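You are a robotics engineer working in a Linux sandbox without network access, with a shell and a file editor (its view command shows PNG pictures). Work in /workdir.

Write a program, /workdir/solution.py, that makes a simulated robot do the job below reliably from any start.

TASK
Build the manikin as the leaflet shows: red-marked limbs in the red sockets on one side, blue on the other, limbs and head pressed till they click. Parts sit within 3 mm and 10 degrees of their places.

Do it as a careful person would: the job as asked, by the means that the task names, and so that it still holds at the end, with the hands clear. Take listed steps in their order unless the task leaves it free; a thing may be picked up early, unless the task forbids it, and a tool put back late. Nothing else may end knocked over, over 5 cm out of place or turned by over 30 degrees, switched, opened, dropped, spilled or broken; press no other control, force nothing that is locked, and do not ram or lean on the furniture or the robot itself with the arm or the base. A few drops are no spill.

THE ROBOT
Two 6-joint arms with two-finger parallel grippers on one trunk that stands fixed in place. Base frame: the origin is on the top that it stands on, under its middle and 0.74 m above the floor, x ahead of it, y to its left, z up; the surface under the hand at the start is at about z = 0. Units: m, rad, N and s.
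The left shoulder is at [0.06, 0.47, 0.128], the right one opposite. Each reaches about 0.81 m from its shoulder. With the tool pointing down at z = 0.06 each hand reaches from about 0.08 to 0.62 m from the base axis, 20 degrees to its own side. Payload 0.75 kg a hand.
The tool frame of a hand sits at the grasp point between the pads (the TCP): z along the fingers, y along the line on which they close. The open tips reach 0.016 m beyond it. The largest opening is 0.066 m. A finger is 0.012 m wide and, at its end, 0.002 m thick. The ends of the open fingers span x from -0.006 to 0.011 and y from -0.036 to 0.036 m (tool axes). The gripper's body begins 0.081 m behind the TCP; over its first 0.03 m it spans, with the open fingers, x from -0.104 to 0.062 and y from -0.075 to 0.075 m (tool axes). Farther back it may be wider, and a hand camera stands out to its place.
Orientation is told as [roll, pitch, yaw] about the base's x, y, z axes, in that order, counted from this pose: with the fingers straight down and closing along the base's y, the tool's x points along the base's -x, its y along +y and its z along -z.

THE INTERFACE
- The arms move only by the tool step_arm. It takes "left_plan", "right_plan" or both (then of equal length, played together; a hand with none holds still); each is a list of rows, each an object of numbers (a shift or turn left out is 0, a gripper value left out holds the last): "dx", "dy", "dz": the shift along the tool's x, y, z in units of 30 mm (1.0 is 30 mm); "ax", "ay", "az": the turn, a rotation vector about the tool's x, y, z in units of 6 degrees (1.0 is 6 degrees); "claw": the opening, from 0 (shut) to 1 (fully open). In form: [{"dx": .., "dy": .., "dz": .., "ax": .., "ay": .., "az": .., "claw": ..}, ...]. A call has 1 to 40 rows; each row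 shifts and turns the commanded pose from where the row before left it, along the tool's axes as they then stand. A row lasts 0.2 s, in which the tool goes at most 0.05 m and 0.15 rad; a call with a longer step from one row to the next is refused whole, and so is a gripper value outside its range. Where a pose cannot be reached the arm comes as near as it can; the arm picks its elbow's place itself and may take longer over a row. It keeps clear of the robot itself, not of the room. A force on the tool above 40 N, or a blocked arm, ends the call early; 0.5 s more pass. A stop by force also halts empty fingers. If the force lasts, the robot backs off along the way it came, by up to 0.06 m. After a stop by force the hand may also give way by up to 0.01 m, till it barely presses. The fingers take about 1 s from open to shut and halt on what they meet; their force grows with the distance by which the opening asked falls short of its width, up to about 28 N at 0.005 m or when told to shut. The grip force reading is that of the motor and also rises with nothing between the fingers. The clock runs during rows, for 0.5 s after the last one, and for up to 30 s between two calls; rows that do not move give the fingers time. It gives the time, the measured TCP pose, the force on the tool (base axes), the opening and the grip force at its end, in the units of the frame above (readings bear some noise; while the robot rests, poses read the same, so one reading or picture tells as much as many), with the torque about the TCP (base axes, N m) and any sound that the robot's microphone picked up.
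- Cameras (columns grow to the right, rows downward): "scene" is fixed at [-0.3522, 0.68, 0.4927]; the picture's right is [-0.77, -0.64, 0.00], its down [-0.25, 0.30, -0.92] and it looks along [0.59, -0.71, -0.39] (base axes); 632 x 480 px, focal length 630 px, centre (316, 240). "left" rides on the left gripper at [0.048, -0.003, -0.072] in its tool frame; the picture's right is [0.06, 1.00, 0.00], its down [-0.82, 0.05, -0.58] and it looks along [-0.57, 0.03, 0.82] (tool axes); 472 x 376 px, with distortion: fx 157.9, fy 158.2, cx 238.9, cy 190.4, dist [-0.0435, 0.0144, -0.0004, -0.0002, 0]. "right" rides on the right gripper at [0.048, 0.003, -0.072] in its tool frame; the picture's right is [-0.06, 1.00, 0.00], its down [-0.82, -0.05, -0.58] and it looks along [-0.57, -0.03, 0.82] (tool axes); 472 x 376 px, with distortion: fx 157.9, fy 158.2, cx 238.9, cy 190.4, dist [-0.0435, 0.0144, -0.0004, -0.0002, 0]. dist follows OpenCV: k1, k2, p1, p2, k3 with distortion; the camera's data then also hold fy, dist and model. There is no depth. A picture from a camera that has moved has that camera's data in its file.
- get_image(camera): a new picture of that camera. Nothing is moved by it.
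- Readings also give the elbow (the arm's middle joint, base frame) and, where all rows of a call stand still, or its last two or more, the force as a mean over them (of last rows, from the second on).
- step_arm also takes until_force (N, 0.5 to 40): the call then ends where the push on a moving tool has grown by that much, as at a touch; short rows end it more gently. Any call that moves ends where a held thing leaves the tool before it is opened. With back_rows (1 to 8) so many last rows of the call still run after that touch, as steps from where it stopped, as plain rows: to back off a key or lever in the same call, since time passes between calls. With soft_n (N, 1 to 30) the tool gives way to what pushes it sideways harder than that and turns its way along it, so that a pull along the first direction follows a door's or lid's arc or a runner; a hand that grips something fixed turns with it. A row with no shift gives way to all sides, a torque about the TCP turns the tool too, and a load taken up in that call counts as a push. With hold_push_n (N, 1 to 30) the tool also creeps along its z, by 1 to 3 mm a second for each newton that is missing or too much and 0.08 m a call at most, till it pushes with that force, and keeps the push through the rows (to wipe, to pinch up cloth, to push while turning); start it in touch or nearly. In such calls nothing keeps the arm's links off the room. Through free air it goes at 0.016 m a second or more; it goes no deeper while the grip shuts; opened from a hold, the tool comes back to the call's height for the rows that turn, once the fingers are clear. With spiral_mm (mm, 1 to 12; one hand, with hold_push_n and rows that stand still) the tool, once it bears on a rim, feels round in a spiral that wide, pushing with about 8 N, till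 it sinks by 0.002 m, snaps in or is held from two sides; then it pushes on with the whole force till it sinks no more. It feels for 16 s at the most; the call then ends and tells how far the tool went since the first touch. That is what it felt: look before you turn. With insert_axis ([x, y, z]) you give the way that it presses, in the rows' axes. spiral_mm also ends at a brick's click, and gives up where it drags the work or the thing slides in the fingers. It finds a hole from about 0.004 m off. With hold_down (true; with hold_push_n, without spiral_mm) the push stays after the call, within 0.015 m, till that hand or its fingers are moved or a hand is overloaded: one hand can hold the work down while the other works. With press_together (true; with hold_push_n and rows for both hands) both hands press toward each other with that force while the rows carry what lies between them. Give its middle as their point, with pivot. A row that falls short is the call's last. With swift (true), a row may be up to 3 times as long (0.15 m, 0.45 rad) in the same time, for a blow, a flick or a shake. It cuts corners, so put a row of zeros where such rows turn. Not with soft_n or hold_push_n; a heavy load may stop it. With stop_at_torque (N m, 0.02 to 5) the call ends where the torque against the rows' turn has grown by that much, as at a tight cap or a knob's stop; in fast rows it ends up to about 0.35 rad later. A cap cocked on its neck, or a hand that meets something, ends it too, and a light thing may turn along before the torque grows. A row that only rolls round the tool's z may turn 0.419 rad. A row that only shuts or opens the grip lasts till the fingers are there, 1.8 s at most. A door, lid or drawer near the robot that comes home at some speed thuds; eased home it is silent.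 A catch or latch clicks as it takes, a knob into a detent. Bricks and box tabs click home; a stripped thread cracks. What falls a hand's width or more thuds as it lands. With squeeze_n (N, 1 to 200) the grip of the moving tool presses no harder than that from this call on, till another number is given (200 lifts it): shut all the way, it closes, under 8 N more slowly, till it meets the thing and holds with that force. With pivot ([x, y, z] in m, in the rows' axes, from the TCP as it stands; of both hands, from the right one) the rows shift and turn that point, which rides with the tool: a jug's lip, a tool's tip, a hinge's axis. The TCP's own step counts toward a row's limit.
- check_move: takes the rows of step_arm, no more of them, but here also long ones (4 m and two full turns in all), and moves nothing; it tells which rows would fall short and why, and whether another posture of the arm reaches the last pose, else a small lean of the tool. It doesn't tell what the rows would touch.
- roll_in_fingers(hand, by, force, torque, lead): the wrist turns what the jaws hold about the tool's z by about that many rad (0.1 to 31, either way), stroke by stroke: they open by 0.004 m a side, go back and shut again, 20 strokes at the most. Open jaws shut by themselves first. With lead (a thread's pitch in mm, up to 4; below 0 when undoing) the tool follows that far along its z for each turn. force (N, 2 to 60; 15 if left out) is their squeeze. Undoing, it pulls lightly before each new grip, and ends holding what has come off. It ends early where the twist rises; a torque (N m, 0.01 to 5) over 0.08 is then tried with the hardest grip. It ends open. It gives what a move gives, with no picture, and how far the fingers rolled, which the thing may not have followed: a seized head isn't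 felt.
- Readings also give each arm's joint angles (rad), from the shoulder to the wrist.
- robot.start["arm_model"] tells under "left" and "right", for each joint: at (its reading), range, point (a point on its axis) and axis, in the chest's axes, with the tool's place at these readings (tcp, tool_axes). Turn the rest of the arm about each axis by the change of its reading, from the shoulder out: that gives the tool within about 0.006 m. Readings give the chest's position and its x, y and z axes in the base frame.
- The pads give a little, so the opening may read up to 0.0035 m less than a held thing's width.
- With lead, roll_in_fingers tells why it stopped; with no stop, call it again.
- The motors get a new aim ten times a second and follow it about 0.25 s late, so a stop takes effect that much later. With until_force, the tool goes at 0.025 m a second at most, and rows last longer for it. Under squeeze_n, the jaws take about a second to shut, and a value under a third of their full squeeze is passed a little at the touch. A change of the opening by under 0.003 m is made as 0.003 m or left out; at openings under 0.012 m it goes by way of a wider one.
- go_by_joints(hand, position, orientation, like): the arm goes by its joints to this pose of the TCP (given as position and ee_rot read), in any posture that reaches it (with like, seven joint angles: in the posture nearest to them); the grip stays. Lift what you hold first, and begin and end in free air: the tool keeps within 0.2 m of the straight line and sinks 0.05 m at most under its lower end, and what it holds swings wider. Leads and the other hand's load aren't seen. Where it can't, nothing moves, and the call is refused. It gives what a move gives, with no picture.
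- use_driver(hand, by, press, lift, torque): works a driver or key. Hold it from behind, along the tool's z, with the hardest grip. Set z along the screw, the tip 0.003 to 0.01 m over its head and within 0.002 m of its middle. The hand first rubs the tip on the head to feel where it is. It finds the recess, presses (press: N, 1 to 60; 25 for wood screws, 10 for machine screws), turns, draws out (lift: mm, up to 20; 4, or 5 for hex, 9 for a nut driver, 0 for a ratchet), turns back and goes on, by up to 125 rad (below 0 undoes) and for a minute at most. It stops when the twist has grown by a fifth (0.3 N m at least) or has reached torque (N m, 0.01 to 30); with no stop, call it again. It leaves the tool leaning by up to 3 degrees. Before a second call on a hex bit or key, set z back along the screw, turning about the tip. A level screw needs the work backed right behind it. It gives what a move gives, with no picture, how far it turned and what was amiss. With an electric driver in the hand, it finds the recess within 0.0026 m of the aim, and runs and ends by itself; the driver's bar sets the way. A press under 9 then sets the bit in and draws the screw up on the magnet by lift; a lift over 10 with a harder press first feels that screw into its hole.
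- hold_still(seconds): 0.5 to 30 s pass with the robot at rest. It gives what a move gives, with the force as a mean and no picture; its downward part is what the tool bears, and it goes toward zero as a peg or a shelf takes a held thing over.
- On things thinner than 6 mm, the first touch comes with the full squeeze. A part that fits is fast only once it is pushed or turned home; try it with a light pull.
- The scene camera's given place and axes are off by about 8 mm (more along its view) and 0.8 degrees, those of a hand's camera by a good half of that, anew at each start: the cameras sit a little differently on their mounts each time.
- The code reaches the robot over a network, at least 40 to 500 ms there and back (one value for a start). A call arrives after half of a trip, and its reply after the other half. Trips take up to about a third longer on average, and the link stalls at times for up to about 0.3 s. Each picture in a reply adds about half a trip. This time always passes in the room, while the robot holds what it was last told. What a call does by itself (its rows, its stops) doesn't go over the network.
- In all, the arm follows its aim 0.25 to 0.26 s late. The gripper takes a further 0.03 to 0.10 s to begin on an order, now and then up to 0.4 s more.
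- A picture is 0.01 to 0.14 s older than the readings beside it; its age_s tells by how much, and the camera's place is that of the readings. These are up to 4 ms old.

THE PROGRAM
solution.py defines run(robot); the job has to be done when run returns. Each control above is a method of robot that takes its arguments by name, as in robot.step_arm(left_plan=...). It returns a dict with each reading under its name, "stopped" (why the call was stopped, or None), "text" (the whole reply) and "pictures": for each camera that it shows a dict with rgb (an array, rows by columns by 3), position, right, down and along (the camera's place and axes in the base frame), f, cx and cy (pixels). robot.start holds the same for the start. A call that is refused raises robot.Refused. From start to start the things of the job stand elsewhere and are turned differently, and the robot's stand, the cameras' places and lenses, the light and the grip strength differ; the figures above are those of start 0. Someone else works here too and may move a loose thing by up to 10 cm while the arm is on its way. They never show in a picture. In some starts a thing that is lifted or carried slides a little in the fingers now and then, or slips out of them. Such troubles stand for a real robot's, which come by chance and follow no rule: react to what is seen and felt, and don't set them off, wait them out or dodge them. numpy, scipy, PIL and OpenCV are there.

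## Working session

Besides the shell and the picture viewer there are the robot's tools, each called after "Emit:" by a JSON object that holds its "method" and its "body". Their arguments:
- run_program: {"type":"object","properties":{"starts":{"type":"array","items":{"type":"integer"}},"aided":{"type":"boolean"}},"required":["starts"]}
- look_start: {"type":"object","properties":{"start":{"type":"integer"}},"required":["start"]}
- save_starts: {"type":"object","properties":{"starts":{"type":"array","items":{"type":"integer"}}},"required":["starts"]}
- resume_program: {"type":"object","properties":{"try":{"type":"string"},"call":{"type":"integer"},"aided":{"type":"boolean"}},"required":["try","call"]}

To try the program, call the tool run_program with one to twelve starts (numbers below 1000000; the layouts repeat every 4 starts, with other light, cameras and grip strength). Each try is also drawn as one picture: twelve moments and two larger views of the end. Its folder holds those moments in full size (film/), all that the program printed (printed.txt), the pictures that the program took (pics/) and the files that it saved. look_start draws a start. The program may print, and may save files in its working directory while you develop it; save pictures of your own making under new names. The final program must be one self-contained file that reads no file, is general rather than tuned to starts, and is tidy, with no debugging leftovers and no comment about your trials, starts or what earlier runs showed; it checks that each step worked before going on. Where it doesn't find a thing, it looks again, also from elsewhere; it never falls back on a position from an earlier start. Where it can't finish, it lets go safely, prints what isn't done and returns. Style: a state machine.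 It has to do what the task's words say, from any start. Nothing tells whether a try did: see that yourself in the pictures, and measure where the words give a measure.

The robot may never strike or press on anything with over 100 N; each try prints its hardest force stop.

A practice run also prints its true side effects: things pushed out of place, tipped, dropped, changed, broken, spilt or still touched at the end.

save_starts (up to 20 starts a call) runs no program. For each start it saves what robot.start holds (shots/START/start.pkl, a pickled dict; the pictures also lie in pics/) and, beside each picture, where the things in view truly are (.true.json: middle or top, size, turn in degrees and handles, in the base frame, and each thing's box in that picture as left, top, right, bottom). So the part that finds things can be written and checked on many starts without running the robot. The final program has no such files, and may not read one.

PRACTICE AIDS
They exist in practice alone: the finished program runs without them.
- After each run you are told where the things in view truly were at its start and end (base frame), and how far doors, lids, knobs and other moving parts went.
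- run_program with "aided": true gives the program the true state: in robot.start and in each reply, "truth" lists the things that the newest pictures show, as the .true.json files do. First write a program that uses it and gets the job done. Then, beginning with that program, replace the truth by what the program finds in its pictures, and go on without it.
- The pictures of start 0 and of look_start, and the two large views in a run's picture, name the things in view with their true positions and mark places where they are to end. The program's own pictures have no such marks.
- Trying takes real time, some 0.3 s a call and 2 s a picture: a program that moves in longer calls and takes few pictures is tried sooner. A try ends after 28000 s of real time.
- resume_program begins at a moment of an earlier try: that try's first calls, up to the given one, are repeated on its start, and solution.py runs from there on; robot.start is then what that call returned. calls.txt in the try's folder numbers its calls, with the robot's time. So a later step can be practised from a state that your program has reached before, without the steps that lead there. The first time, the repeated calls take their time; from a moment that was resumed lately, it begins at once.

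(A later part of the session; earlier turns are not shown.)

Emit:
{"method": "run_program", "body": {"starts": [0,1,2,3,6,7,9,12], "aided": true}}

```text
start 0: the program did not end by itself; ended at 138 s after 77 calls; force stops 0; side effects: none; picture: runs/020_start0/film.png
truly, at the start (base frame, m): manikin stand middle [0.22, 0.08, 0.149], turned -89.0 degrees; manikin pelvis middle [0.131, -0.045, 0.016], turned -117.0 degrees; manikin waist ball middle [0.079, 0.071, 0.009], turned -81.0 degrees; manikin chest middle [0.04, 0.226, 0.029], turned -58.0 degrees; manikin neck middle [0.156, -0.145, 0.008], turned -112.0 degrees; straight manikin leg middle [0.27, 0.218, 0.084], turned -85.0 degrees; bent manikin leg middle [0.244, -0.094, 0.084], turned -91.0 degrees; raised manikin arm middle [0.261, 0.333, 0.15], turned -85.0 degrees; hanging manikin arm middle [0.235, -0.216, 0.07], turned -91.0 degrees; manikin head middle [0.047, -0.185, 0.02], turned -123.0 degrees; leaflet middle [0.485, 0.155, 0.133], turned -88.0 degrees; limb holder middle [0.242, -0.151, 0.053], turned -91.0 degrees; limb holder middle [0.268, 0.263, 0.053], turned -85.0 degrees
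truly, at the end (base frame, m): manikin stand middle [0.22, 0.08, 0.149], turned -89.0 degrees; manikin pelvis middle [0.131, -0.045, 0.016], turned -117.0 degrees; manikin waist ball middle [0.079, 0.071, 0.009], turned -81.0 degrees; manikin chest middle [0.04, 0.226, 0.029], turned -58.0 degrees; manikin neck middle [0.156, -0.145, 0.008], turned -112.0 degrees; straight manikin leg middle [0.27, 0.218, 0.084], turned -85.0 degrees; bent manikin leg middle [0.244, -0.094, 0.084], turned -91.0 degrees; raised manikin arm middle [0.261, 0.333, 0.15], turned -85.0 degrees; hanging manikin arm middle [0.235, -0.216, 0.07], turned -91.0 degrees; manikin head middle [0.047, -0.185, 0.02], turned -123.0 degrees; limb holder middle [0.268, 0.263, 0.053], turned -85.0 degrees; ink pad middle [0.065, -0.72, 0.147], turned -90.0 degrees; leaflet middle [0.485, 0.155, 0.133], turned -88.0 degrees

start 1: the program ran to its end; ended at 445 s after 244 calls; force stops 0; side effects: none; picture: runs/020_start1/film.png
truly, at the start (base frame, m): manikin stand middle [0.299, 0.053, 0.149], turned -72.0 degrees; manikin pelvis middle [0.15, 0.027, 0.016], turned -83.0 degrees; manikin chest middle [0.039, 0.165, 0.029], turned -53.0 degrees; manikin neck middle [0.131, -0.047, 0.008], turned -103.0 degrees; straight manikin leg middle [0.332, 0.247, 0.084], turned -69.0 degrees; bent manikin leg middle [0.338, -0.088, 0.084], turned -121.0 degrees; raised manikin arm middle [0.293, 0.356, 0.15], turned -69.0 degrees; hanging manikin arm middle [0.267, -0.188, 0.07], turned -121.0 degrees; manikin head middle [0.048, -0.128, 0.02], turned -117.0 degrees; limb holder middle [0.306, -0.135, 0.053], turned -121.0 degrees; leaflet middle [0.532, 0.031, 0.133],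 turned -88.0 degrees; limb holder middle [0.318, 0.29, 0.053], turned -69.0 degrees
truly, at the end (base frame, m): manikin stand middle [0.299, 0.053, 0.149], turned -72.0 degrees; manikin pelvis middle [0.298, 0.053, 0.177], turned -72.0 degrees; manikin waist ball middle [0.067, 0.069, 0.009], turned -107.0 degrees; manikin chest middle [0.039, 0.165, 0.029], turned -53.0 degrees; manikin neck middle [0.131, -0.047, 0.008], turned -103.0 degrees; straight manikin leg middle [0.287, 0.069, 0.084], turned -72.0 degrees; bent manikin leg middle [0.297, 0.025, 0.084], turned -72.0 degrees; raised manikin arm middle [0.293, 0.356, 0.15], turned -69.0 degrees; hanging manikin arm middle [0.267, -0.188, 0.07], turned -121.0 degrees; manikin head middle [0.048, -0.128, 0.02], turned -117.0 degrees; limb holder middle [0.306, -0.135, 0.053], turned -121.0 degrees; limb holder middle [0.318, 0.29, 0.053], turned -69.0 degrees; leaflet middle [0.532, 0.031, 0.133], turned -88.0 degrees

start 2: the program ran to its end; ended at 559 s after 318 calls; force stops 0; side effects: mk chest is still touched; picture: runs/020_start2/film.png
truly, at the start (base frame, m): manikin stand middle [0.24, -0.018, 0.149], turned -97.0 degrees; manikin pelvis middle [0.111, -0.026, 0.016], turned -107.0 degrees; manikin waist ball middle [0.105, 0.062, 0.009], turned -103.0 degrees; manikin chest middle [0.016, 0.186, 0.029], turned -102.0 degrees; manikin neck middle [0.025, -0.164, 0.008], turned -94.0 degrees; straight manikin leg middle [0.206, 0.203, 0.084], turned -107.0 degrees; bent manikin leg middle [0.232, -0.179, 0.084], turned -103.0 degrees; raised manikin arm middle [0.242, 0.313, 0.15], turned -107.0 degrees; hanging manikin arm middle [0.197, -0.297, 0.07], turned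 -103.0 degrees; manikin head middle [0.032, -0.23, 0.02], turned -91.0 degrees; limb holder middle [0.222, 0.245, 0.053], turned -107.0 degrees; limb holder middle [0.218, -0.235, 0.053], turned -103.0 degrees; leaflet middle [0.443, 0.067, 0.133], turned -92.0 degrees
truly, at the end (base frame, m): manikin stand middle [0.243, -0.017, 0.149], turned -96.0 degrees; manikin pelvis middle [0.243, -0.017, 0.177], turned -96.0 degrees; manikin waist ball middle [0.242, -0.017, 0.202], turned 38.0 degrees; manikin chest middle [0.013, 0.187, 0.062], turned -103.0 degrees; manikin neck middle [0.025, -0.164, 0.008], turned -94.0 degrees; straight manikin leg middle [0.238, 0.003, 0.084], turned -96.0 degrees; bent manikin leg middle [0.23, -0.041, 0.084], turned -95.0 degrees; raised manikin arm middle [0.242, 0.313, 0.15], turned -107.0 degrees; hanging manikin arm middle [0.197, -0.297, 0.07], turned -103.0 degrees; manikin head middle [0.032, -0.23, 0.02], turned -91.0 degrees; limb holder middle [0.222, 0.245, 0.053], turned -107.0 degrees; limb holder middle [0.218, -0.235, 0.053], turned -103.0 degrees; leaflet middle [0.443, 0.067, 0.133], turned -92.0 degrees

start 3: the program ran to its end; ended at 1108 s after 668 calls; force stops 0; side effects: mk arm red is still touched; picture: runs/020_start3/film.png
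truly, at the start (base frame, m): manikin stand middle [0.282, 0.024, 0.149], turned -93.0 degrees; manikin pelvis middle [0.166, -0.008, 0.016], turned -77.0 degrees; manikin waist ball middle [0.108, 0.078, 0.009], turned -115.0 degrees; manikin chest middle [0.154, 0.269, 0.029], turned -79.0 degrees; manikin neck middle [0.164, -0.104, 0.008], turned -115.0 degrees; straight manikin leg middle [0.316, 0.171, 0.084], turned -56.0 degrees; bent manikin leg middle [0.287, -0.147, 0.084], turned -114.0 degrees; raised manikin arm middle [0.254, 0.268, 0.15], turned -56.0 degrees; hanging manikin arm middle [0.231, -0.256, 0.07], turned -114.0 degrees; limb holder middle [0.262, -0.198, 0.053], turned -114.0 degrees; leaflet middle [0.509, 0.065, 0.133], turned -87.0 degrees; limb holder middle [0.293, 0.209, 0.053], turned -56.0 degrees
truly, at the end (base frame, m): manikin stand middle [0.282, 0.024, 0.149], turned -93.0 degrees; manikin pelvis middle [0.282, 0.025, 0.177], turned -95.0 degrees; manikin waist ball middle [0.281, 0.025, 0.202], turned 31.0 degrees; manikin chest middle [0.282, 0.024, 0.24], turned -100.0 degrees; manikin neck middle [0.282, 0.024, 0.277], turned -137.0 degrees; straight manikin leg middle [0.276, 0.044, 0.084], turned -94.0 degrees; bent manikin leg middle [0.27, 0.0, 0.084], turned -95.0 degrees; raised manikin arm middle [0.301, 0.094, 0.307], turned -101.0 degrees; hanging manikin arm middle [0.232, -0.254, 0.07], turned -115.0 degrees; manikin head middle [0.282, 0.024, 0.304], turned 44.0 degrees; leaflet middle [0.509, 0.065, 0.133], turned -87.0 degrees; limb holder middle [0.284, 0.212, 0.053], turned -61.0 degrees; limb holder middle [0.264, -0.197, 0.053], turned -115.0 degrees

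start 6: the program did not end by itself; ended at 136 s after 77 calls; force stops 0; side effects: none; picture: runs/020_start6/film.png
truly, at the start (base frame, m): manikin stand middle [0.24, -0.018, 0.149], turned -97.0 degrees; manikin pelvis middle [0.111, -0.026, 0.016], turned -107.0 degrees; manikin waist ball middle [0.105, 0.062, 0.009], turned -103.0 degrees; manikin chest middle [0.016, 0.186, 0.029], turned -102.0 degrees; manikin neck middle [0.025, -0.164, 0.008], turned -94.0 degrees; straight manikin leg middle [0.206, 0.203, 0.084], turned -107.0 degrees; bent manikin leg middle [0.232, -0.179, 0.084], turned -103.0 degrees; raised manikin arm middle [0.242, 0.313, 0.15], turned -107.0 degrees; hanging manikin arm middle [0.197, -0.297, 0.07], turned -103.0 degrees; manikin head middle [0.032, -0.23, 0.02], turned -91.0 degrees; limb holder middle [0.222, 0.245, 0.053], turned -107.0 degrees; limb holder middle [0.218, -0.235, 0.053], turned -103.0 degrees; leaflet middle [0.443, 0.067, 0.133], turned -92.0 degrees
truly, at the end (base frame, m): manikin stand middle [0.24, -0.018, 0.149], turned -97.0 degrees; manikin pelvis middle [0.111, -0.026, 0.016], turned -107.0 degrees; manikin waist ball middle [0.105, 0.062, 0.009], turned -103.0 degrees; manikin chest middle [0.016, 0.186, 0.029], turned -102.0 degrees; manikin neck middle [0.025, -0.164, 0.008], turned -94.0 degrees; straight manikin leg middle [0.206, 0.203, 0.084], turned -107.0 degrees; bent manikin leg middle [0.232, -0.179, 0.084], turned -103.0 degrees; raised manikin arm middle [0.242, 0.313, 0.15], turned -107.0 degrees; hanging manikin arm middle [0.197, -0.297, 0.07], turned -103.0 degrees; manikin head middle [0.032, -0.23, 0.02], turned -91.0 degrees; limb holder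 middle [0.222, 0.245, 0.053], turned -107.0 degrees; limb holder middle [0.218, -0.235, 0.053], turned -103.0 degrees

start 7: the program ran to its end; ended at 507 s after 274 calls; force stops 14, the hardest at 46 N; side effects: mk leg blue is still touched; picture: runs/020_start7/film.png
truly, at the start (base frame, m): manikin stand middle [0.282, 0.024, 0.149], turned -93.0 degrees; manikin pelvis middle [0.166, -0.008, 0.016], turned -77.0 degrees; manikin waist ball middle [0.108, 0.078, 0.009], turned -115.0 degrees; manikin chest middle [0.154, 0.269, 0.029], turned -79.0 degrees; manikin neck middle [0.164, -0.104, 0.008], turned -115.0 degrees; straight manikin leg middle [0.316, 0.171, 0.084], turned -56.0 degrees; bent manikin leg middle [0.287, -0.147, 0.084], turned -114.0 degrees; raised manikin arm middle [0.254, 0.268, 0.15], turned -56.0 degrees; hanging manikin arm middle [0.231, -0.256, 0.07], turned -114.0 degrees; manikin head middle [0.152, -0.272, 0.02], turned -74.0 degrees; leaflet middle [0.509, 0.065, 0.133], turned -87.0 degrees; limb holder middle [0.293, 0.209, 0.053], turned -56.0 degrees; limb holder middle [0.262, -0.198, 0.053], turned -114.0 degrees
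truly, at the end (base frame, m): manikin stand middle [0.319, 0.021, 0.149], turned -66.0 degrees; manikin pelvis middle [0.166, -0.008, 0.016], turned -77.0 degrees; manikin waist ball middle [0.108, 0.078, 0.009], turned -115.0 degrees; manikin chest middle [0.154, 0.269, 0.029], turned -79.0 degrees; manikin neck middle [0.164, -0.104, 0.008], turned -115.0 degrees; straight manikin leg middle [0.306, 0.036, 0.084], turned -67.0 degrees; bent manikin leg middle [0.27, -0.002, 0.102], turned -93.0 degrees; raised manikin arm middle [0.254, 0.268, 0.15], turned -57.0 degrees; hanging manikin arm middle [0.231, -0.256, 0.07], turned -114.0 degrees; manikin head middle [0.152, -0.272, 0.02], turned -74.0 degrees; limb holder middle [0.293, 0.209, 0.053], turned -57.0 degrees; leaflet middle [0.509, 0.065, 0.133], turned -87.0 degrees; limb holder middle [0.263, -0.198, 0.053], turned -114.0 degrees

start 9: the program ran to its end; ended at 586 s after 297 calls; force stops 0; side effects: none; picture: runs/020_start9/film.png
truly, at the start (base frame, m): manikin stand middle [0.299, 0.053, 0.149], turned -72.0 degrees; manikin pelvis middle [0.15, 0.027, 0.016], turned -83.0 degrees; manikin chest middle [0.039, 0.165, 0.029], turned -53.0 degrees; manikin neck middle [0.131, -0.047, 0.008], turned -103.0 degrees; straight manikin leg middle [0.332, 0.247, 0.084], turned -69.0 degrees; bent manikin leg middle [0.338, -0.088, 0.084], turned -121.0 degrees; raised manikin arm middle [0.294, 0.356, 0.15], turned -69.0 degrees; hanging manikin arm middle [0.267, -0.188, 0.07], turned -121.0 degrees; manikin head middle [0.048, -0.128, 0.02], turned -117.0 degrees; leaflet middle [0.532, 0.031, 0.133], turned -88.0 degrees; limb holder middle [0.318, 0.29, 0.053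], turned -69.0 degrees; limb holder middle [0.306, -0.135, 0.053], turned -121.0 degrees
truly, at the end (base frame, m): manikin stand middle [0.298, 0.052, 0.149], turned -72.0 degrees; manikin pelvis middle [0.298, 0.052, 0.177], turned -74.0 degrees; manikin waist ball middle [0.065, 0.071, 0.009], turned -107.0 degrees; manikin chest middle [0.039, 0.165, 0.029], turned -53.0 degrees; manikin neck middle [0.131, -0.047, 0.008], turned -103.0 degrees; straight manikin leg middle [0.286, 0.068, 0.084], turned -73.0 degrees; bent manikin leg middle [0.296, 0.024, 0.084], turned -72.0 degrees; raised manikin arm middle [0.294, 0.356, 0.15], turned -69.0 degrees; hanging manikin arm middle [0.267, -0.188, 0.07], turned -121.0 degrees; manikin head middle [0.048, -0.128, 0.02], turned -117.0 degrees; limb holder middle [0.306, -0.135, 0.053], turned -121.0 degrees; limb holder middle [0.318, 0.29, 0.053], turned -69.0 degrees; leaflet middle [0.532, 0.031, 0.133], turned -88.0 degrees

start 12: the program ran to its end; ended at 14398 s after 7928 calls; force stops 0; side effects: none; picture: runs/020_start12/film.png
truly, at the start (base frame, m): manikin stand middle [0.22, 0.08, 0.149], turned -89.0 degrees; manikin pelvis middle [0.131, -0.045, 0.016], turned -117.0 degrees; manikin waist ball middle [0.079, 0.071, 0.009], turned -81.0 degrees; manikin chest middle [0.04, 0.226, 0.029], turned -58.0 degrees; manikin neck middle [0.156, -0.145, 0.008], turned -112.0 degrees; straight manikin leg middle [0.27, 0.218, 0.084], turned -85.0 degrees; bent manikin leg middle [0.244, -0.094, 0.084], turned -91.0 degrees; raised manikin arm middle [0.261, 0.333, 0.15], turned -85.0 degrees; hanging manikin arm middle [0.235, -0.216, 0.07], turned -91.0 degrees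; manikin head middle [0.047, -0.185, 0.02], turned -123.0 degrees; leaflet middle [0.485, 0.155, 0.133], turned -88.0 degrees; limb holder middle [0.242, -0.151, 0.053], turned -91.0 degrees; limb holder middle [0.268, 0.263, 0.053], turned -85.0 degrees
truly, at the end (base frame, m): manikin stand middle [0.217, 0.08, 0.149], turned -90.0 degrees; manikin pelvis middle [0.217, 0.08, 0.177], turned -89.0 degrees; manikin waist ball middle [0.217, 0.08, 0.202], turned -126.0 degrees; manikin chest middle [0.217, 0.08, 0.24], turned -89.0 degrees; manikin neck middle [0.217, 0.08, 0.277], turned -175.0 degrees; straight manikin leg middle [0.21, 0.099, 0.084], turned -90.0 degrees; bent manikin leg middle [0.206, 0.054, 0.084], turned -89.0 degrees; raised manikin arm middle [0.215, 0.141, 0.3], turned -89.0 degrees; hanging manikin arm middle [0.207, 0.059, 0.224], turned -89.0 degrees; manikin head middle [0.217, 0.08, 0.304], turned -93.0 degrees; limb holder middle [0.269, 0.264, 0.053], turned -84.0 degrees; leaflet middle [0.485, 0.155, 0.133], turned -88.0 degrees
```

```bash
cd /workdir && cat src/10_geometry.py src/15_shapes.py src/17_models.py
```

```text
from collections import namedtuple
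from copy import copy
from functools import lru_cache
from itertools import islice, product

import cv2
import numpy as np
from scipy import ndimage, sparse
from scipy.spatial import ConvexHull, cKDTree
from scipy.spatial.transform import Rotation

SIDES = ("left", "right")
DEG = np.pi / 180
UP = np.array([0.0, 0.0, 1.0])
TOOL_DOWN = np.diag([-1.0, 1.0, -1.0])


class Trouble(Exception):
    """A step that did not work."""


# ---------------------------------------------------------------- geometry

def rot(vector):
    return cv2.Rodrigues(np.asarray(vector, float))[0]


def rotvec(matrix):
    return Rotation.from_matrix(matrix).as_rotvec()


def pose(position=(0, 0, 0), rotation=np.eye(3)):
    T = np.eye(4)
    T[:3, :3], T[:3, 3] = rotation, position
    return T


def flat_pose(x, y, z, yaw):
    return pose((x, y, z), rot(UP * yaw))


def inv(T):
    return np.linalg.inv(T)


def apply(T, points):
    return np.asarray(points) @ T[:3, :3].T + T[:3, 3]


def nudged(T, step):
    """T shifted by step[:3] and turned in its place by step[3:], in the outer frame."""
    return pose(T[:3, 3] + step[:3], rot(step[3:]) @ T[:3, :3])


def shifted(T, shift):
    return pose(T[:3, 3] + shift, T[:3, :3])


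def gap(A, B):
    """The step that nudges B onto A."""
    return np.r_[A[:3, 3] - B[:3, 3], rotvec(A[:3, :3] @ B[:3, :3].T)]


def between(A, B, share):
    return nudged(A, share * gap(B, A))


def norm(vectors):
    return np.linalg.norm(vectors, axis=-1)


def unit(vectors):
    vectors = np.asarray(vectors, float)
    return vectors / np.maximum(norm(vectors), 1e-12)[..., None]


def wrap(angle):
    return (angle + np.pi) % (2 * np.pi) - np.pi


def bearing(vector):
    return np.arctan2(vector[1], vector[0])


def tilt_of(T):
    return np.arccos(np.clip(T[2, 2], -1, 1))


def aim(heading, tilt, roll=0.0):
    """Tool axes with the fingers swung from straight down towards a heading."""
    return Rotation.from_euler("xyz", [roll, -tilt, heading]).as_matrix() @ TOOL_DOWN


def axes_matrix(axes):
    u, _, vt = np.linalg.svd(np.array(axes, float).T)
    return u @ vt


class Chain:
    """Kinematics of one arm, in the base frame."""

    def __init__(self, start, side):
        model = start["arm_model"][side]
        chest = pose(np.round(start["chest position"], 3), axes_matrix(start["chest axes"]))
        self.used = [i for i, axis in enumerate(model["axis"]) if any(axis)]
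        at, axis, point, limits = (np.array(model[key])[self.used]
                                   for key in ("at", "axis", "point", "range"))
        self.at, self.limits = at, limits
        self.axes, self.points = unit(axis) @ chest[:3, :3].T, apply(chest, point)
        self.tool = chest @ pose(model["tcp"], axes_matrix(model["tool_axes"]))
        self.upright = self.forward(np.zeros(6))

    def changed(self, zeros, motion):
        """The chain with these angles added to all readings, and moved as a whole."""
        chain = copy(self)
        chain.at, chain.tool = self.at - zeros, motion @ self.tool
        chain.axes, chain.points = self.axes @ motion[:3, :3].T, apply(motion, self.points)
        return chain

    def forward(self, q):
        """The tool's pose, and a point on each joint's axis with that axis."""
        R, t = np.eye(3), np.zeros(3)
        points, axes = np.empty((6, 3)), np.empty((6, 3))
        for i in range(6):
            points[i], axes[i] = R @ self.points[i] + t, R @ self.axes[i]
            R = R @ rot(self.axes[i] * (q[i] - self.at[i]))
            t = points[i] - R @ self.points[i]
        return pose(t, R) @ self.tool, points, axes

    def jacobian(self, q):
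        T, points, axes = self.forward(q)
        return T, np.vstack([np.cross(axes, T[:3, 3] - points).T, axes.T])

    def solve(self, target, q):
        """Joint angles near q that reach the target, or None."""
        for _ in range(30):
            T, J = self.jacobian(q)
            error = gap(target, T)
            if np.abs(error).max() < 2e-5:
                return q
            step = np.linalg.solve(J.T @ J + 1e-5 * np.eye(6), J.T @ error)
            q = q + step * min(1.0, 0.4 / np.abs(step).max())
        return None

    def postures(self, target):
        """Roughly the joint angles that reach the target with the elbow up, for both ways of the wrist."""
        tool, points, axes = self.upright
        wrist = target[:3, 3] - norm(tool[:3, 3] - points[4]) * target[:3, 2] - points[1]
        upper, fore, span = norm(points[2] - points[1]), norm(points[4] - points[2]), norm(wrist)
        if not 0.1 < span < upper + fore:
            return []
        lean = np.arctan2(norm(wrist[:2]), wrist[2])
        upper_lean = lean - np.arccos((upper ** 2 + span ** 2 - fore ** 2) / (2 * upper * span))
        fore_lean = lean + np.arccos((fore ** 2 + span ** 2 - upper ** 2) / (2 * fore * span))
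        shoulder = upper_lean - np.arctan2(*(points[2] - points[1])[[0, 2]])
        R = (rot(UP * bearing(wrist)) @ rot((0, fore_lean, 0))).T @ target[:3, :3]
        roll, bend, spin = bearing(R[:, 2]), np.arccos(np.clip(R[2, 2], -1, 1)), np.arctan2(R[2, 1], -R[2, 0])
        signs = np.sign(axes.sum(1))
        return [wrap(signs * (bearing(wrist), shoulder, fore_lean - shoulder, roll + flip, bend * np.cos(flip), spin + flip))
                for flip in (0, np.pi)]


# ---------------------------------------------------------------- convex solids

class Solid:
    """A convex body of one material."""

    def __init__(self, vertices, material):
        self.vertices, self.material = np.asarray(vertices, float), material
        hull = ConvexHull(self.vertices)
        self.facets = hull.equations
        self.planes = self.facets[np.unique(self.facets.round(6), axis=0, return_index=True)[1]]
        this, corner = np.nonzero(hull.neighbors > np.arange(len(self.facets))[:, None])
        self.edge_facets = np.c_[this, hull.neighbors[this, corner]]
        self.edges = np.c_[hull.simplices[this, (corner + 1) % 3], hull.simplices[this, (corner + 2) % 3]]
        self.middle = (self.vertices.min(0) + self.vertices.max(0)) / 2
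        self.radius = norm(self.vertices - self.middle).max()

    def distance(self, points):
        """A lower bound of the distance of each point; below zero inside."""
        return (points @ self.planes[:, :3].T + self.planes[:, 3]).max(-1)

    def outline(self, eye, spacing):
        """Points on the outline seen from the eye, an angle of spacing apart, with outward normals."""
        front = (self.facets[:, :3] @ eye + self.facets[:, 3] > 0)[self.edge_facets]
        ends = self.edges[front[:, 0] != front[:, 1]]
        a, b = self.vertices[ends[:, 0]], self.vertices[ends[:, 1]]
        normals = np.cross(unit(a - eye), unit(b - eye))
        spans = norm(normals) / spacing
        normals = unit(normals) * np.sign((normals * (a - self.vertices.mean(0))).sum(1))[:, None]
        total = np.cumsum(spans)
        marks = np.arange(0.5, spans.sum())
        k = np.searchsorted(total, marks)
        share = ((total[k] - marks) / spans[k])[:, None]
        return a[k] + share * (b[k] - a[k]), normals[k]

    def entry(self, eye, directions):
        """How far each unit ray from the eye runs till it enters; infinite if it misses."""
        out = np.full(len(directions), np.inf)
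        near = np.flatnonzero(norm(np.cross(directions, self.middle - eye)) < self.radius)
        if len(near):
            slope = directions[near] @ self.planes[:, :3].T + 1e-12
            run = -(self.planes[:, :3] @ eye + self.planes[:, 3]) / slope
            enter, leave = np.where(slope < 0, run, 0).max(1), np.where(slope > 0, run, np.inf).min(1)
            out[near] = np.where(enter < leave, enter, np.inf)
        return out

    @lru_cache(200)
    def surface(self, spacing):
        """Points that cover the surface."""
        a, b = self.vertices[self.edges[:, 0]], self.vertices[self.edges[:, 1]]
        shares = np.linspace(0, 1, int(norm(b - a).max() / spacing) + 2)[:, None, None]
        axes = [np.arange(low, high + spacing, spacing) for low, high in zip(self.vertices.min(0), self.vertices.max(0))]
        grid = np.stack(np.meshgrid(*axes), -1).reshape(-1, 3)
        heights = grid @ self.planes[:, :3].T + self.planes[:, 3]
        depth = heights.max(1)
        skin = (grid - depth[:, None] * self.planes[heights.argmax(1), :3])[(depth <= 0) & (depth > -spacing)]
        points = np.vstack([(a + shares * (b - a)).reshape(-1, 3), skin])
        return points[np.unique(np.round(points / spacing), axis=0, return_index=True)[1]]


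def loft(rings, at=(0, 0, 0), sides=24):
    """Vertices of a stack of ellipses, each given as (z, radius) or (z, x radius, y radius)."""
    turn = np.arange(sides) * 2 * np.pi / sides
    return np.vstack([np.c_[ring[1] * np.cos(turn), ring[-1] * np.sin(turn), np.full(sides, ring[0])]
                      for ring in rings]) + at


def block(slices, at=(0, 0, 0)):
    """Vertices of a stack of rectangles, each given as (z, half length in x, half length in y)."""
    return np.array([(i * x, j * y, z) for z, x, y in slices for i in (-1, 1) for j in (-1, 1)], float) + at


def ball(centre, radius):
    return loft([(radius * np.sin(a), radius * np.cos(a)) for a in np.linspace(-80, 80, 9) * DEG], centre, 18)


def barrel(start, end, rings):
    """Vertices of a loft along the line from start to end; a ring's z is its share of that line."""
    line = np.subtract(end, start)
    z = unit(line)
    x = unit(np.cross([0, 1, 0], z))
    body = loft([(ring[0] * norm(line), *ring[1:]) for ring in rings], sides=18)
    return body @ np.array([x, np.cross(z, x), z]) + start


# ---------------------------------------------------------------- the shapes of the job, in millimetres
# A part's frame has x towards the manikin's blue side, y towards its back and z up.

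def solids(*pieces):
    return [Solid(np.asarray(vertices) / 1000, material) for vertices, material in pieces]


def patch(x, y, z, half_x, half_y):
    return block([(z - 0.1, half_x, half_y), (z + 0.1, half_x, half_y)], (x, y, 0))


def disc(x, y, z, radius):
    return loft([(z - 0.1, radius), (z + 0.1, radius)], (x, y, 0), 18)


def cuboid(x, y, z):
    return [(a, b, c) for a in x for b in y for c in z]


def peg(half_x, half_y, length):
    return block([(0, half_x, half_y), (1 - length, half_x, half_y), (-length, half_x - 1, half_y - 1)])


def foot():
    turns = np.linspace(0, np.pi / 2, 4)
    return [(side * (8.5 - radius + (radius - inset) * np.cos(a)), y + way * (radius - inset) * np.sin(a), z)
            for y, way, radius in ((-13.2, -1, 6.8), (8.4, 1, 5.6)) for side in (-1, 1) for a in turns
            for z, inset in ((0, 1.2), (1.2, 0), (7.5, 0), (8.7, 1.2))]


def leg_shape(ankle, knee, hip, colour):
    return solids((peg(5.1, 9, 12), "wood"), (foot(), "wood"),
                  (ball(ankle, 6.6), "wood"), (ball(knee, 8.5), "wood"), (ball(hip, 10.9), "wood"),
                  (barrel(ankle, knee, [(0.06, 6), (0.35, 8.5), (0.68, 10.1), (0.92, 8.5)]), "wood"),
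                  (barrel(knee, hip, [(0.08, 8.6), (0.35, 10.9), (0.68, 12.7), (0.88, 10.8)]), "wood"),
                  (disc(0, -11.1, 8.8, 4.4), colour))


def arm_shape(shoulder, elbow, wrist, tip, colour):
    return solids((peg(3.3, 3.9, 14.5), "wood"), (loft([(0, 6.9), (4.8, 6.9)], sides=18), colour),
                  (ball(shoulder, 9.5), "wood"), (ball(elbow, 6.4), "wood"), (ball(wrist, 5), "wood"),
                  (barrel(shoulder, elbow, [(0.15, 7.1), (0.38, 8.1), (0.65, 7.3), (0.93, 5.9)]), "wood"),
                  (barrel(elbow, wrist, [(0.07, 5.9), (0.3, 7.3), (0.62, 6.4), (0.94, 4.6)]), "wood"),
                  (barrel(wrist, tip, [(0.1, 4.1), (0.45, 6.9), (1, 3.2)]), "wood"))


def holder_shape(post):
    return solids((block([(0, 75, 35), (20, 75, 35)]), "holder"),
                  (block([(20, 8.8, 11.9), (105, 8.8, 11.9)], (post, 0, 0)), "holder"))


SHAPES = {
    "stand": solids((loft([(0, 69.9), (16.5, 69.9), (19.5, 66.9)], sides=48), "base"),
                    (loft([(19.5, 3.2), (154, 3.2)], sides=12), "metal"),
                    (loft([(154, 5.7), (160, 5.7)], sides=18), "metal"),
                    (block([(160, 2.5, 2.5), (295, 2.5, 2.5), (297, 1.2, 1.2)]), "metal"),
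                    (patch(-19.4, -4.5, 19.5, 4.8, 8.8), "hole"), (patch(34.1, -12.6, 19.5, 4.8, 8.8), "hole"),
                    (disc(-18.8, -37.7, 19.5, 5), "red"), (disc(33.8, -45.9, 19.5, 5), "blue")),
    "leaflet": solids((cuboid((-210, 210), (-97, 97), [0]) + cuboid((-210, 210), (50, 60), [265]), "paper")),
    "red holder": holder_shape(-40),
    "blue holder": holder_shape(40),
    "red leg": leg_shape((0, 5.9, 14.6), (0.4, 2.9, 72.1), (0.7, 3.5, 127.9), "red"),
    "blue leg": leg_shape((-0.1, 6.2, 15.3), (-4.3, -6.4, 74.5), (-15.7, 12.9, 128.4), "blue"),
    "pelvis": solids((loft([(0, 28.1, 18), (4.5, 32.3, 20.2), (17.6, 31, 19.4), (32, 23.8, 14.8)]), "wood"),
                     (patch(0, 0, 32, 2.5, 2.5), "hole")),
    "waist": solids((loft([(0, 12.8), (4.7, 16.6), (9, 17.3), (13.3, 16.6), (18, 12.8)]), "wood"),
                    (disc(0, 0, 18, 3.3), "hole")),
    "chest": solids((loft([(0, 24.5, 12.2), (16, 33.8, 17.2), (30.5, 40.1, 20.6), (43, 43.4, 21.5)]), "wood"),
                    (loft([(43, 20.8, 20.7), (50, 21, 19.6), (55, 18.1, 16.7), (58, 9.1, 9.8)]), "wood"),
                    (disc(-33.1, 0, 43, 9.9), "red"), (disc(33.1, 0, 43, 9.9), "blue"), (patch(0, 0, 58, 2.5, 2.5), "hole")),
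    "neck": solids((loft([(0, 8.3), (2.7, 9.9), (12.3, 10.1), (15, 8.8)]), "wood"), (disc(0, 0, 15, 3.3), "hole")),
    "head": solids((loft([(0, 10.3), (5, 13.4), (13, 15.8), (22, 16.4), (30, 14.8), (36, 10.3), (40, 2.4)]), "wood")),
    "red arm": arm_shape((-2, -0.8, 9.8), (-50.3, -0.3, 30.8), (-60.9, 0.1, 76.7), (-58.6, -0.4, 103.5), "red"),
    "blue arm": arm_shape((8.5, -1.7, 9.6), (52.7, 1.1, -17), (48.9, -10.1, -63.5), (46.2, -17.3, -88.8), "blue"),
}

# The hand in its tool frame; a finger as it stands when shut, on the side of +y.
FINGER = solids((cuboid((-0.5, 10), (0.5, 2.5), [16]) + cuboid((-20, 21), (5.5, 22), [-41]), "robot"),
                (cuboid((-20, 21), (5.5, 22), [-41]) + cuboid((-27, 32), (7, 25), (-52, -62))
                 + cuboid((-20, 23), (7, 25), [-81]), "robot"))
PALM = solids((cuboid((-22, 26), (-75, 75), (-105, -80)), "robot"),
              (cuboid((-38, 31), (-28, 28), (-165, -90)), "robot"),
              (cuboid((-106, -38), (-22, 22), (-140, -84)), "robot"))
HAND_CAMERA = solids((cuboid((26, 62), (-12, 12), (-92, -68)), "robot"))
TRUNK = solids((loft([(0, 48), (55, 48), (110, 38)]), "robot"),
               (barrel((0, 0, 80), (-260, 0, 700), [(0, 24), (1, 24)]), "robot"))


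class Thing:
    """Solids that move as one, and where they are believed to be."""

    def __init__(self, name, shape, where=pose(), spacing=0.004):
        self.name, self.solids, self.pose, self.spacing = name, shape, where, spacing

    @property
    def middle(self):
        corners = np.vstack([solid.vertices for solid in self.solids])
        return (corners.min(0) + corners.max(0)) / 2

    def at(self, where):
        return Thing(self.name, self.solids, where, self.spacing)

    def distance(self, points):
        local = apply(inv(self.pose), points)
        return np.min([solid.distance(local) for solid in self.solids], 0)

    def skin(self):
        """Points all over it, in its own frame."""
        return np.vstack([solid.surface(self.spacing) for solid in self.solids])


def joined(thing, others):
    """The thing with the others as parts of it."""
    parts = [Solid(apply(inv(thing.pose) @ other.pose, solid.vertices), solid.material) for other in others for solid in other.solids]
    return Thing(thing.name, thing.solids + parts, thing.pose)


def finger_poses(opening):
    return [pose((0, sign * opening / 2, 0), np.diag([1, sign, 1])) for sign in (1, -1)]


def hand_things(tool, opening):
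    return [Thing("finger", FINGER, tool @ T, 0.008) for T in finger_poses(opening)] + [Thing("palm", PALM, tool, 0.012)]
```

```bash
cd /workdir && cat src/25_fit.py src/27_find.py src/30_arm.py
```

```text
# ---------------------------------------------------------------- fitting shapes to pictures

# Colour of each material as log(red / green) and log(green / blue), then the spread of each.
COLOURS = {"wood": (0.14, 0.27, 0.11, 0.15), "holder": (0.27, 0.34, 0.15, 0.18), "base": (0.29, 0.21, 0.15, 0.14),
           "metal": (0.01, 0.05, 0.1, 0.1), "paper": (0.08, 0.14, 0.09, 0.12)}
TABLE_COLOUR = (-0.10, 0.15)
VIEW_SPREAD = np.r_[[0.0007] * 3, [0.12 * DEG] * 3]       # how well a camera's pose is known
Fit = namedtuple("Fit", "pose score count")
FITS = 0.15     # the share of an outline that lies on edges if the thing is there


def spread_of(shift, height, lean, turn):
    """A pose's uncertainty, from millimetres sideways and up, and degrees of lean and turn."""
    return np.r_[np.array([shift, shift, height]) / 1000, np.array([lean, lean, turn]) * DEG]


def likeness(view, material):
    """For each pixel, from 0 to 1, how much it looks like the material."""
    if material not in view.maps:
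        logs = np.log(cv2.GaussianBlur(view.rgb.astype(np.float32), (0, 0), 0.6) + 10)
        a, b = logs[..., 0] - logs[..., 1] - view.rig.cast[0], logs[..., 1] - logs[..., 2] - view.rig.cast[1]
        if material in COLOURS:
            a0, b0, sa, sb = COLOURS[material]
            like = np.exp(-0.25 * (((a - a0) / sa) ** 2 + ((b - b0) / sb) ** 2) ** 2)
        else:
            like = {"red": 2.5 * (a - b - 0.1), "blue": -2.0 * (a + b) + 0.4, "hole": 0.9 * (4.9 - logs[..., 0])}[material]
        view.maps[material] = np.clip(like, 0, 1).astype(np.float32)
    return view.maps[material]


def sample(image, pixels):
    pixels = np.asarray(pixels, np.float32)
    return cv2.remap(image, pixels[..., 0], pixels[..., 1], cv2.INTER_LINEAR, borderMode=cv2.BORDER_REPLICATE)


def visible_outline(view, thing, scene, spacing=2.5):
    """The outline that should show in the view: points and normals in the thing's frame, and solid numbers."""
    pixel = 1 / view.focal[0]
    eye = apply(inv(thing.pose), view.pose[:3, 3])
    pieces = [solid.outline(eye, spacing * pixel) for solid in thing.solids]
    points, normals = (np.vstack(column) for column in zip(*pieces))
    index = np.concatenate([np.full(len(piece[0]), i) for i, piece in enumerate(pieces)])
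    keep = view.contains(apply(thing.pose, points))
    points, normals, index = points[keep], normals[keep], index[keep]
    materials = np.array([solid.material for solid in thing.solids])[index]
    depth, rays = norm(points - eye), unit(points - eye)
    keep = np.ones(len(points), bool)
    for other in scene + view.fingers + view.other_arm:
        T = inv(other.pose) @ thing.pose
        origin = apply(T, eye)
        beside, within = (unit(rays + k * pixel * normals) @ T[:3, :3].T for k in (1.5, -1.5))
        for i, solid in enumerate(other.solids):
            live = keep & ~((index == i) & (other is thing))
            run = solid.entry(origin, beside[live])
            hidden = np.where(materials[live] == solid.material, np.isfinite(run), run < depth[live] - 0.004)
            keep[live] = ~hidden & (solid.entry(origin, within[live]) > depth[live] - 0.004)
    return points[keep], normals[keep], index[keep]


def find_edges(view, points, normals, materials, reach):
    """Edges along the normal of each outline point: its pixel and normal, their offsets and merits."""
    pixels = view.project(points)
    local = view.project(points + 1e-4 * np.cross(normals, unit(points - view.pose[:3, 3]))) - pixels
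    along = unit(local)
    across = along[:, ::-1] * (1, -1)
    across *= np.sign(((view.project(points + 1e-4 * normals) - pixels) * across).sum(1))[:, None]
    steps = np.arange(-reach - 2, reach + 2.1, 0.5)
    line = pixels[:, None] + steps[:, None] * across[:, None]
    colour = sum(sample(view.colour, line + k * along[:, None]) for k in (-1, 0, 1)) / 3
    slope = norm(colour[:, 2:] - colour[:, :-2]) / (colour[:, 1:-1, 0] + 25)
    like = np.empty(line.shape[:2], np.float32)
    for material in set(materials):
        like[materials == material] = sample(likeness(view, material), line[materials == material])
    before, here, after = slope[:, 2:-4], slope[:, 3:-3], slope[:, 4:-2]
    inside, outside = np.maximum(like[:, :-8], like[:, 2:-6]), like[:, 8:]
    merit = ((here >= before) & (here > after)) * here / (here + 0.08) * np.clip(inside - 0.7 * outside, 0, 1)
    offsets = steps[4:-4] + 0.25 * np.clip((after - before) / np.maximum(2 * here - before - after, 1e-6), -1, 1)
    return pixels, across, offsets, merit


def pick_edges(offsets, merit, moved, width):
    """The likeliest edge of each line once the outline has moved: its distance and weight."""
    distance = offsets - moved[:, None]
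    vote = merit * np.exp(-0.5 * (distance / width) ** 2)
    rows, best = np.arange(len(vote)), vote.argmax(1)
    return distance[rows, best], vote[rows, best]


def outline_lines(view, thing, scene, reach):
    """For the thing's outline in a view: how each point moves with the thing, and the edges across it."""
    points, normals, index = visible_outline(view, thing, scene)
    if len(points) < 4:
        return None
    points, normals = apply(thing.pose, points), normals @ thing.pose[:3, :3].T
    materials = np.array([solid.material for solid in thing.solids])[index]
    pixels, across, offsets, merit = find_edges(view, points, normals, materials, reach)
    slope = np.stack([((view.project(points + 1e-6 * e) - pixels) * across).sum(1) * 1e6 for e in np.eye(3)], 1)
    return points, slope, offsets, merit


def fit(guesses, views, scene, widths=(3, 1.5, 1, 0.8)):
    """Lays the outlines of things on their edges, while each view may give a little.

    A guess is a thing, the spread of its pose, and the point (in its frame) about which it may turn.
    Gives for each its new pose, the share of its outline that lies on edges, and that outline's number of points.
    """
    things, views = [guess[0].at(guess[0].pose) for guess in guesses], [copy(view) for view in views]
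    spread = np.concatenate([guess[1] for guess in guesses] + [VIEW_SPREAD] * len(views))
    drift = np.zeros(len(spread))
    for turn, width in enumerate(widths):
        reach, columns = int(3 * width + 1) + (6 if turn == 0 else 0), []
        pivots = [apply(thing.pose, guess[2]) for thing, guess in zip(things, guesses)]
        for (i, thing), (k, view) in product(enumerate(things), enumerate(views, len(things))):
            lines = outline_lines(view, thing, scene + things, reach)
            if lines:
                points, slope = lines[:2]
                J = np.zeros((len(points), len(spread)))
                J[:, 6 * i:6 * i + 6] = np.c_[slope, np.cross(points - pivots[i], slope)]
                J[:, 6 * k:6 * k + 6] = -np.c_[slope, np.cross(points - view.pose[:3, 3], slope)]
                columns.append((J, *lines[2:], np.full(len(J), i)))
        if not columns:
            return [Fit(guess[0].pose, 0.0, 0) for guess in guesses]
        J, offsets, merit, owner = (np.concatenate(column) for column in zip(*columns))
        step = np.zeros(len(spread))
        if turn == 0:
            for i in set(owner):
                own = slice(6 * i, 6 * i + 6)
                step[own] = best_guess(J[owner == i, own], merit[owner == i], spread[own], reach)
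            width = width / 1.5
        for _ in range(5):
            distance, weight = pick_edges(offsets, merit, J @ step, width)
            step = step + np.linalg.solve((J.T * weight) @ J + np.diag(spread ** -2.0),
                                          J.T @ (weight * distance) - (drift + step) / spread ** 2)
        drift += step
        for body, pivot, change in zip(things + views, pivots + [view.pose[:3, 3] for view in views], step.reshape(-1, 6)):
            body.pose = nudged(pose(pivot), change) @ pose(-pivot) @ body.pose
    votes = pick_edges(offsets, merit, J @ step, 1.0)[1]
    return [Fit(thing.pose, votes[owner == i].sum() / (np.sum(owner == i) + 5), np.sum(owner == i)) for i, thing in enumerate(things)]


def best_guess(J, merit, spread, reach):
    """Of many random steps within the spread, the one that puts most of the outline near edges."""
    some = slice(None, None, max(1, len(J) // 400))
    steps = np.random.default_rng(0).normal(size=(1500, 6)) * np.linspace(0, 1.3, 1500)[:, None]
    places = np.arange(merit.shape[1])
    votes = (merit[some, :, None] * np.exp(-0.5 * ((places[:, None] - places) / 3) ** 2)).max(1)
    columns = np.round(2 * ((steps * spread) @ J[some].T + reach)).astype(int) + 1
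    gains = np.pad(votes, ((0, 0), (1, 1)))[np.arange(len(votes)), np.clip(columns, 0, len(places) + 1)].mean(1)
    return steps[np.argmax(gains - 0.002 * (steps ** 2).sum(1))] * spread


# ---------------------------------------------------------------- finding things on the table

CELL = 0.005
FIELD = np.array([(-0.2, -0.5, CELL), (0.68, 0.5, 0.16)])       # corners of the space that is searched
YAWS = {"leaflet": range(-140, -39, 2), "pelvis": range(-180, 0, 8), "waist": [0], "head": [0], "neck": [0]}


def free_pixels(view):
    """1 where the picture is not filled by the hand's own fingers."""
    mask = np.ones(view.rgb.shape[:2], np.float32)
    for corners in finger_outlines(view):
        cv2.fillConvexPoly(mask, np.round(corners).astype(np.int32), 0)
    return mask


def measure_cast(views):
    """The tint of one camera's views, from the colour of the table."""
    points = np.mgrid[0:0.4:0.01, -0.35:0.35:0.01, 0:1].reshape(3, -1).T
    logs = []
    for view in views:
        x, y = np.round(view.project(points[view.contains(points)])).astype(int).T
        logs.append(np.log(view.rgb[y, x][free_pixels(view)[y, x] > 0] + 10.0))
    tints = -np.diff(np.vstack(logs))
    return np.median(tints[tints[:, 0] < np.quantile(tints[:, 0], 0.8)], 0) - TABLE_COLOUR


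def agreement(views, points):
    """For a 2-D array of points, the share of the views in which each looks wooden, red and blue."""
    total = np.zeros((*points.shape[:2], 4), np.float32)
    for view in views:
        wooden = np.max([likeness(view, material) for material in ("wood", "holder", "base")], 0)
        layers = np.dstack([wooden, likeness(view, "red"), likeness(view, "blue"), np.ones_like(wooden)]) * free_pixels(view)[..., None]
        local = apply(inv(view.pose), points).astype(np.float32)
        pixels = view.pixels(local).astype(np.float32)
        total += cv2.remap(layers, pixels, None, cv2.INTER_LINEAR) * (np.maximum(unit(local)[..., 2:] - 0.3, 0) / norm(local)[..., None] ** 2)
    return total[..., :3] / (total[..., 3:] + 1.5)


def marks_merit(thing, views):
    """From -1 to 1, how much more the coloured marks of a thing show their own colour than the other."""
    merits = [sign * np.subtract(*agreement(views, apply(thing.pose, [0.7 * solid.vertices + 0.3 * solid.middle]))[0, :, 1:].T).mean()
              for solid in thing.solids for sign, colour in ((1, "red"), (-1, "blue")) if solid.material == colour]
    return np.mean(merits) if merits else 0.0


def probes(thing):
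    """Points in and around a thing, the first of them low and deep; for each a layer of the field, its value and a weight."""
    corners = apply(thing.pose, np.vstack([solid.vertices for solid in thing.solids]))
    low, high = np.maximum(corners.min(0) - 0.012, (-1, -1, CELL)), np.minimum(corners.max(0) + 0.012, (1, 1, FIELD[1, 2] - CELL))
    strength = 0.94
    if thing.name == "leaflet":     # paper looks half like wood, and only its lower front is seen from all round
        high, strength = np.minimum(high, (1, -0.07, 0.015)), 0.6
    points = np.random.default_rng(0).uniform(low, high, (4000, 3))
    points = points[np.abs(thing.distance(points)) < 0.015][:300]
    points = points[np.argsort(thing.distance(points) + 0.2 * points[:, 2])]
    eyes = (low + high) / 2 + loft([(0.45, 0.1), (0.35, 0.3)], sides=7) - (0, 0.3 * (strength < 0.9), 0)
    covered = strength * np.mean([~unhidden(eye, 2 * points - eye, [thing]) for eye in eyes], 0)
    groups = [(points, np.zeros(len(points), int), covered, np.full(len(points), 1 / len(points) / covered.var()))]
    groups += [(apply(thing.pose, [solid.middle]), [layer], [1.0], [0.1]) for solid in thing.solids
               for layer, colour in ((1, "red"), (2, "blue")) if solid.material == colour]
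    return [np.concatenate(column) for column in zip(*groups)]


class Field:
    """What the views agree on, cell by cell."""

    def __init__(self, views):
        self.views, self.scene = views, []
        self.points = np.stack(np.meshgrid(*[np.arange(low, high, CELL) for low, high in FIELD.T], indexing="ij"), -1)
        self.values = agreement(views, self.points.reshape(len(self.points), -1, 3)).reshape(self.points.shape)

    def claim(self, thing):
        """Leaves what a thing fills out of later searches."""
        cells = tuple(np.argwhere(self.values[..., 0] > 0.25).T)
        self.values[cells] *= (thing.distance(self.points[cells]) > 0.005)[:, None]
        self.scene.append(thing)

    def guesses(self, thing, yaws):
        """Poses that suit a thing that is shifted and turned on the table, each with its misfit; the best come first."""
        points, layers, values, weights = probes(thing)
        anchor = points[0] * (1, 1, 0)
        cells = np.argwhere(self.values[:, :, round(points[0, 2] / CELL) - 1, 0] > 0.55 * values[0])
        strides = np.array(self.values.strides) // self.values.itemsize
        offsets = [np.round((points - anchor) @ rot(UP * yaw).T / CELL - UP).astype(int) @ strides[:3] + layers for yaw in yaws]
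        misfits = np.array([(self.values.take((cells @ strides[:2])[:, None] + offset, mode="clip") - values) ** 2 @ weights
                            for offset in offsets])
        turns = np.array([rot(UP * yaw) @ (apply(thing.pose, thing.middle) - anchor) for yaw in yaws])
        middles = FIELD[0, :2] + CELL * cells + turns[:, None, :2]
        while misfits.min(initial=np.inf) < np.inf:
            turn, cell = np.unravel_index(misfits.argmin(), misfits.shape)
            yield misfits[turn, cell], flat_pose(*(FIELD[0, :2] + CELL * cells[cell]), 0, yaws[turn]) @ pose(-anchor) @ thing.pose
            misfits[(norm(middles - middles[turn, cell]) < 0.03) & (np.cos(yaws - yaws[turn]) > -0.3)[:, None]] = np.inf

    def views_of(self, thing):
        """The nearest views that show a thing."""
        middle = apply(thing.pose, [thing.middle])
        views = [view for view in self.views
                 if view.contains(middle, 15)[0] and unhidden(view.pose[:3, 3], middle, view.fingers + self.scene)[0]]
        return sorted(views, key=lambda view: norm(view.pose[:3, 3] - middle[0]))[:8]

    def find(self, thing):
        """The best fit of a thing that rests on the table as it is posed, but anywhere."""
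        best = Fit(thing.pose, 0.0, 0)
        for _, where in islice(self.guesses(thing, np.array(YAWS.get(thing.name, range(0, 360, 8))) * DEG), 4):
            views = self.views_of(thing.at(where))
            found = fit([(thing.at(where), spread_of(3, 0.7, 0.01, 5), thing.middle)], views, [], (2, 1, 0.8))[0]
            found = found._replace(score=found.score + 0.2 * marks_merit(thing.at(found.pose), views))
            best = max(best, found, key=lambda fit: fit.score)
        return best


# ---------------------------------------------------------------- moving an arm

FULL_OPENING = 0.066
STIFFNESS = np.array([90, 205, 220, 45, 95, 30])        # of each joint, in N m a radian
FRICTION = np.array([0.25, 0.33, 0.42, 0.15, 0.12, 0.22]) * DEG       # how far each joint trails its aim


def step_row(A, B):
    step = inv(A) @ B
    values = np.r_[step[:3, 3] / 0.03, rotvec(step[:3, :3]) / (6 * DEG)]
    return dict(zip(("dx", "dy", "dz", "ax", "ay", "az"), map(float, values)))


def eased(steps):
    """Shares of a way that is so many full steps long, with short steps at both ends."""
    count = int(np.ceil(steps)) + min(3, int(2 * steps))
    speeds = np.minimum(np.minimum(np.arange(1, count + 1), np.arange(count, 0, -1)), 2.5) if count else np.ones(1)
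    return np.cumsum(speeds) / speeds.sum()


class Arm:
    """Moves one arm along paths of joint readings, making up for its sag and friction."""

    def __init__(self, robot, side):
        self.robot, self.side = robot, side
        self.rig = Rig(robot.start, side)
        self.chain = self.rig.chain
        self.lag = np.zeros(6)      # how far the joints' aim leads them, beyond their sag
        self.load = None            # the thing in the fingers, posed in the tool's frame
        self.clicks = 0
        self.read(robot.start)
        self.goal = self.q          # where the arm would stand if nothing held it

    def read(self, reply):
        self.reply = reply
        self.q = np.array(reply[self.side + "_joint angles"])[self.chain.used]
        self.opening = reply[self.side + "_gripper_width"]
        self.force = np.array(reply[self.side + "_ft_force"])

    @property
    def tool(self):
        return self.rig.tool(self.q)

    def sag(self, q):
        T, points, axes = self.chain.forward(q)
        levers = np.cross(axes, T[:3, 3] - 0.12 * T[:3, 2] - points)[:, 2]
        return levers * (0, 0.036, 0.029, 0.09, 0.035, 0)

    def send(self, rows, **options):
        self.read(self.robot.step_arm(**{self.side + "_plan": rows}, **options))
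        text = self.reply["text"]
        self.clicks += any(line.startswith("heard") and ("snap" in line or "click" in line) for line in text.splitlines())
        if self.load and self.opening < 0.006:
            lost, self.load, self.goal = self.load, None, self.q
            raise Trouble(f"the {lost.name} has slipped out of the fingers")
        return not self.reply["stopped"] and "out of reach" not in text

    def follow(self, path, touching=False):
        """Passes one set of joint readings a row; tells whether all the rows were played.

        In free air the next move starts from where the arm has got to; in touch, from where it was sent.
        """
        for first in range(0, len(path), 38):
            before = self.goal
            aims = [before + self.sag(before) + self.lag]
            for q in path[first:first + 38]:
                self.lag = np.clip(self.lag + q - before, -FRICTION, FRICTION)
                aims.append(q + self.sag(q) + self.lag)
                before = q
            poses = [self.chain.forward(q)[0] for q in aims]
            done = self.send([step_row(a, b) for a, b in zip(poses, poses[1:])] + [{}])
            self.goal = before if done and touching else self.q
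            if not done:
                return False
        return True

    def line(self, target, step):
        """Joint readings along the straight way to the target, or None."""
        q = self.goal
        start, path = self.rig.tool(q), []
        way = gap(target, start)
        for share in eased(max(norm(way[:3]) / step, norm(way[3:]) / min(0.12, 5 * step))):
            q = self.rig.solve(between(start, target, share), q)
            if q is None:
                return None
            path.append(q)
        return path

    def move(self, target, step=0.01, touching=False):
        path = self.line(target, step)
        return path is not None and self.follow(path, touching)

    def legs(self, corners, step=0.035):
        """Joint readings along straight ways from corner to corner, easing in and out of each."""
        path, start = [], self.q
        for goal in corners:
            tools = [self.rig.tool(q) for q in np.linspace(start, goal, 9)]
            ways = np.array([gap(a, b) for a, b in zip(tools, tools[1:])])
            pace = max(8 * norm(ways[:, :3]).max() / step, 8 * norm(ways[:, 3:]).max() / 0.125, np.abs(goal - start).max() / 0.16)
            path += [start + share * (goal - start) for share in eased(pace)]
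            start = goal
        return path

    def settle(self, target, tolerance=0.0007, tries=6):
        """Creeps up on a pose nearby; gives the distance that is left."""
        for turn in range(tries + 1):
            miss = gap(target, self.tool)
            left = max(norm(miss[:3] * (1, 1, 0.6)), 0.05 * norm(miss[3:]))
            if left < tolerance * (1 + 0.1 * turn) or turn == tries or not self.move(target):
                return left

    def lean(self, q, point, force):
        """Aims so far beyond these joint readings that the hand presses straight down on a point with that force."""
        _, points, axes = self.rig.true.forward(q)
        goal = q + np.cross(axes, point - points) @ (-force * UP) / STIFFNESS
        return self.follow(np.linspace(self.goal, goal, int(np.abs(goal - self.goal).max() / 0.04) + 3)[1:], True)

    def grip(self, opening, **options):
        self.send([{"claw": float(np.clip(opening / FULL_OPENING, 0, 1))}, {}], **options)

    def look(self):
        picture = self.robot.get_image(camera=self.side)["pictures"][self.side]
        return View(picture, self.rig, self.q, self.opening)
```

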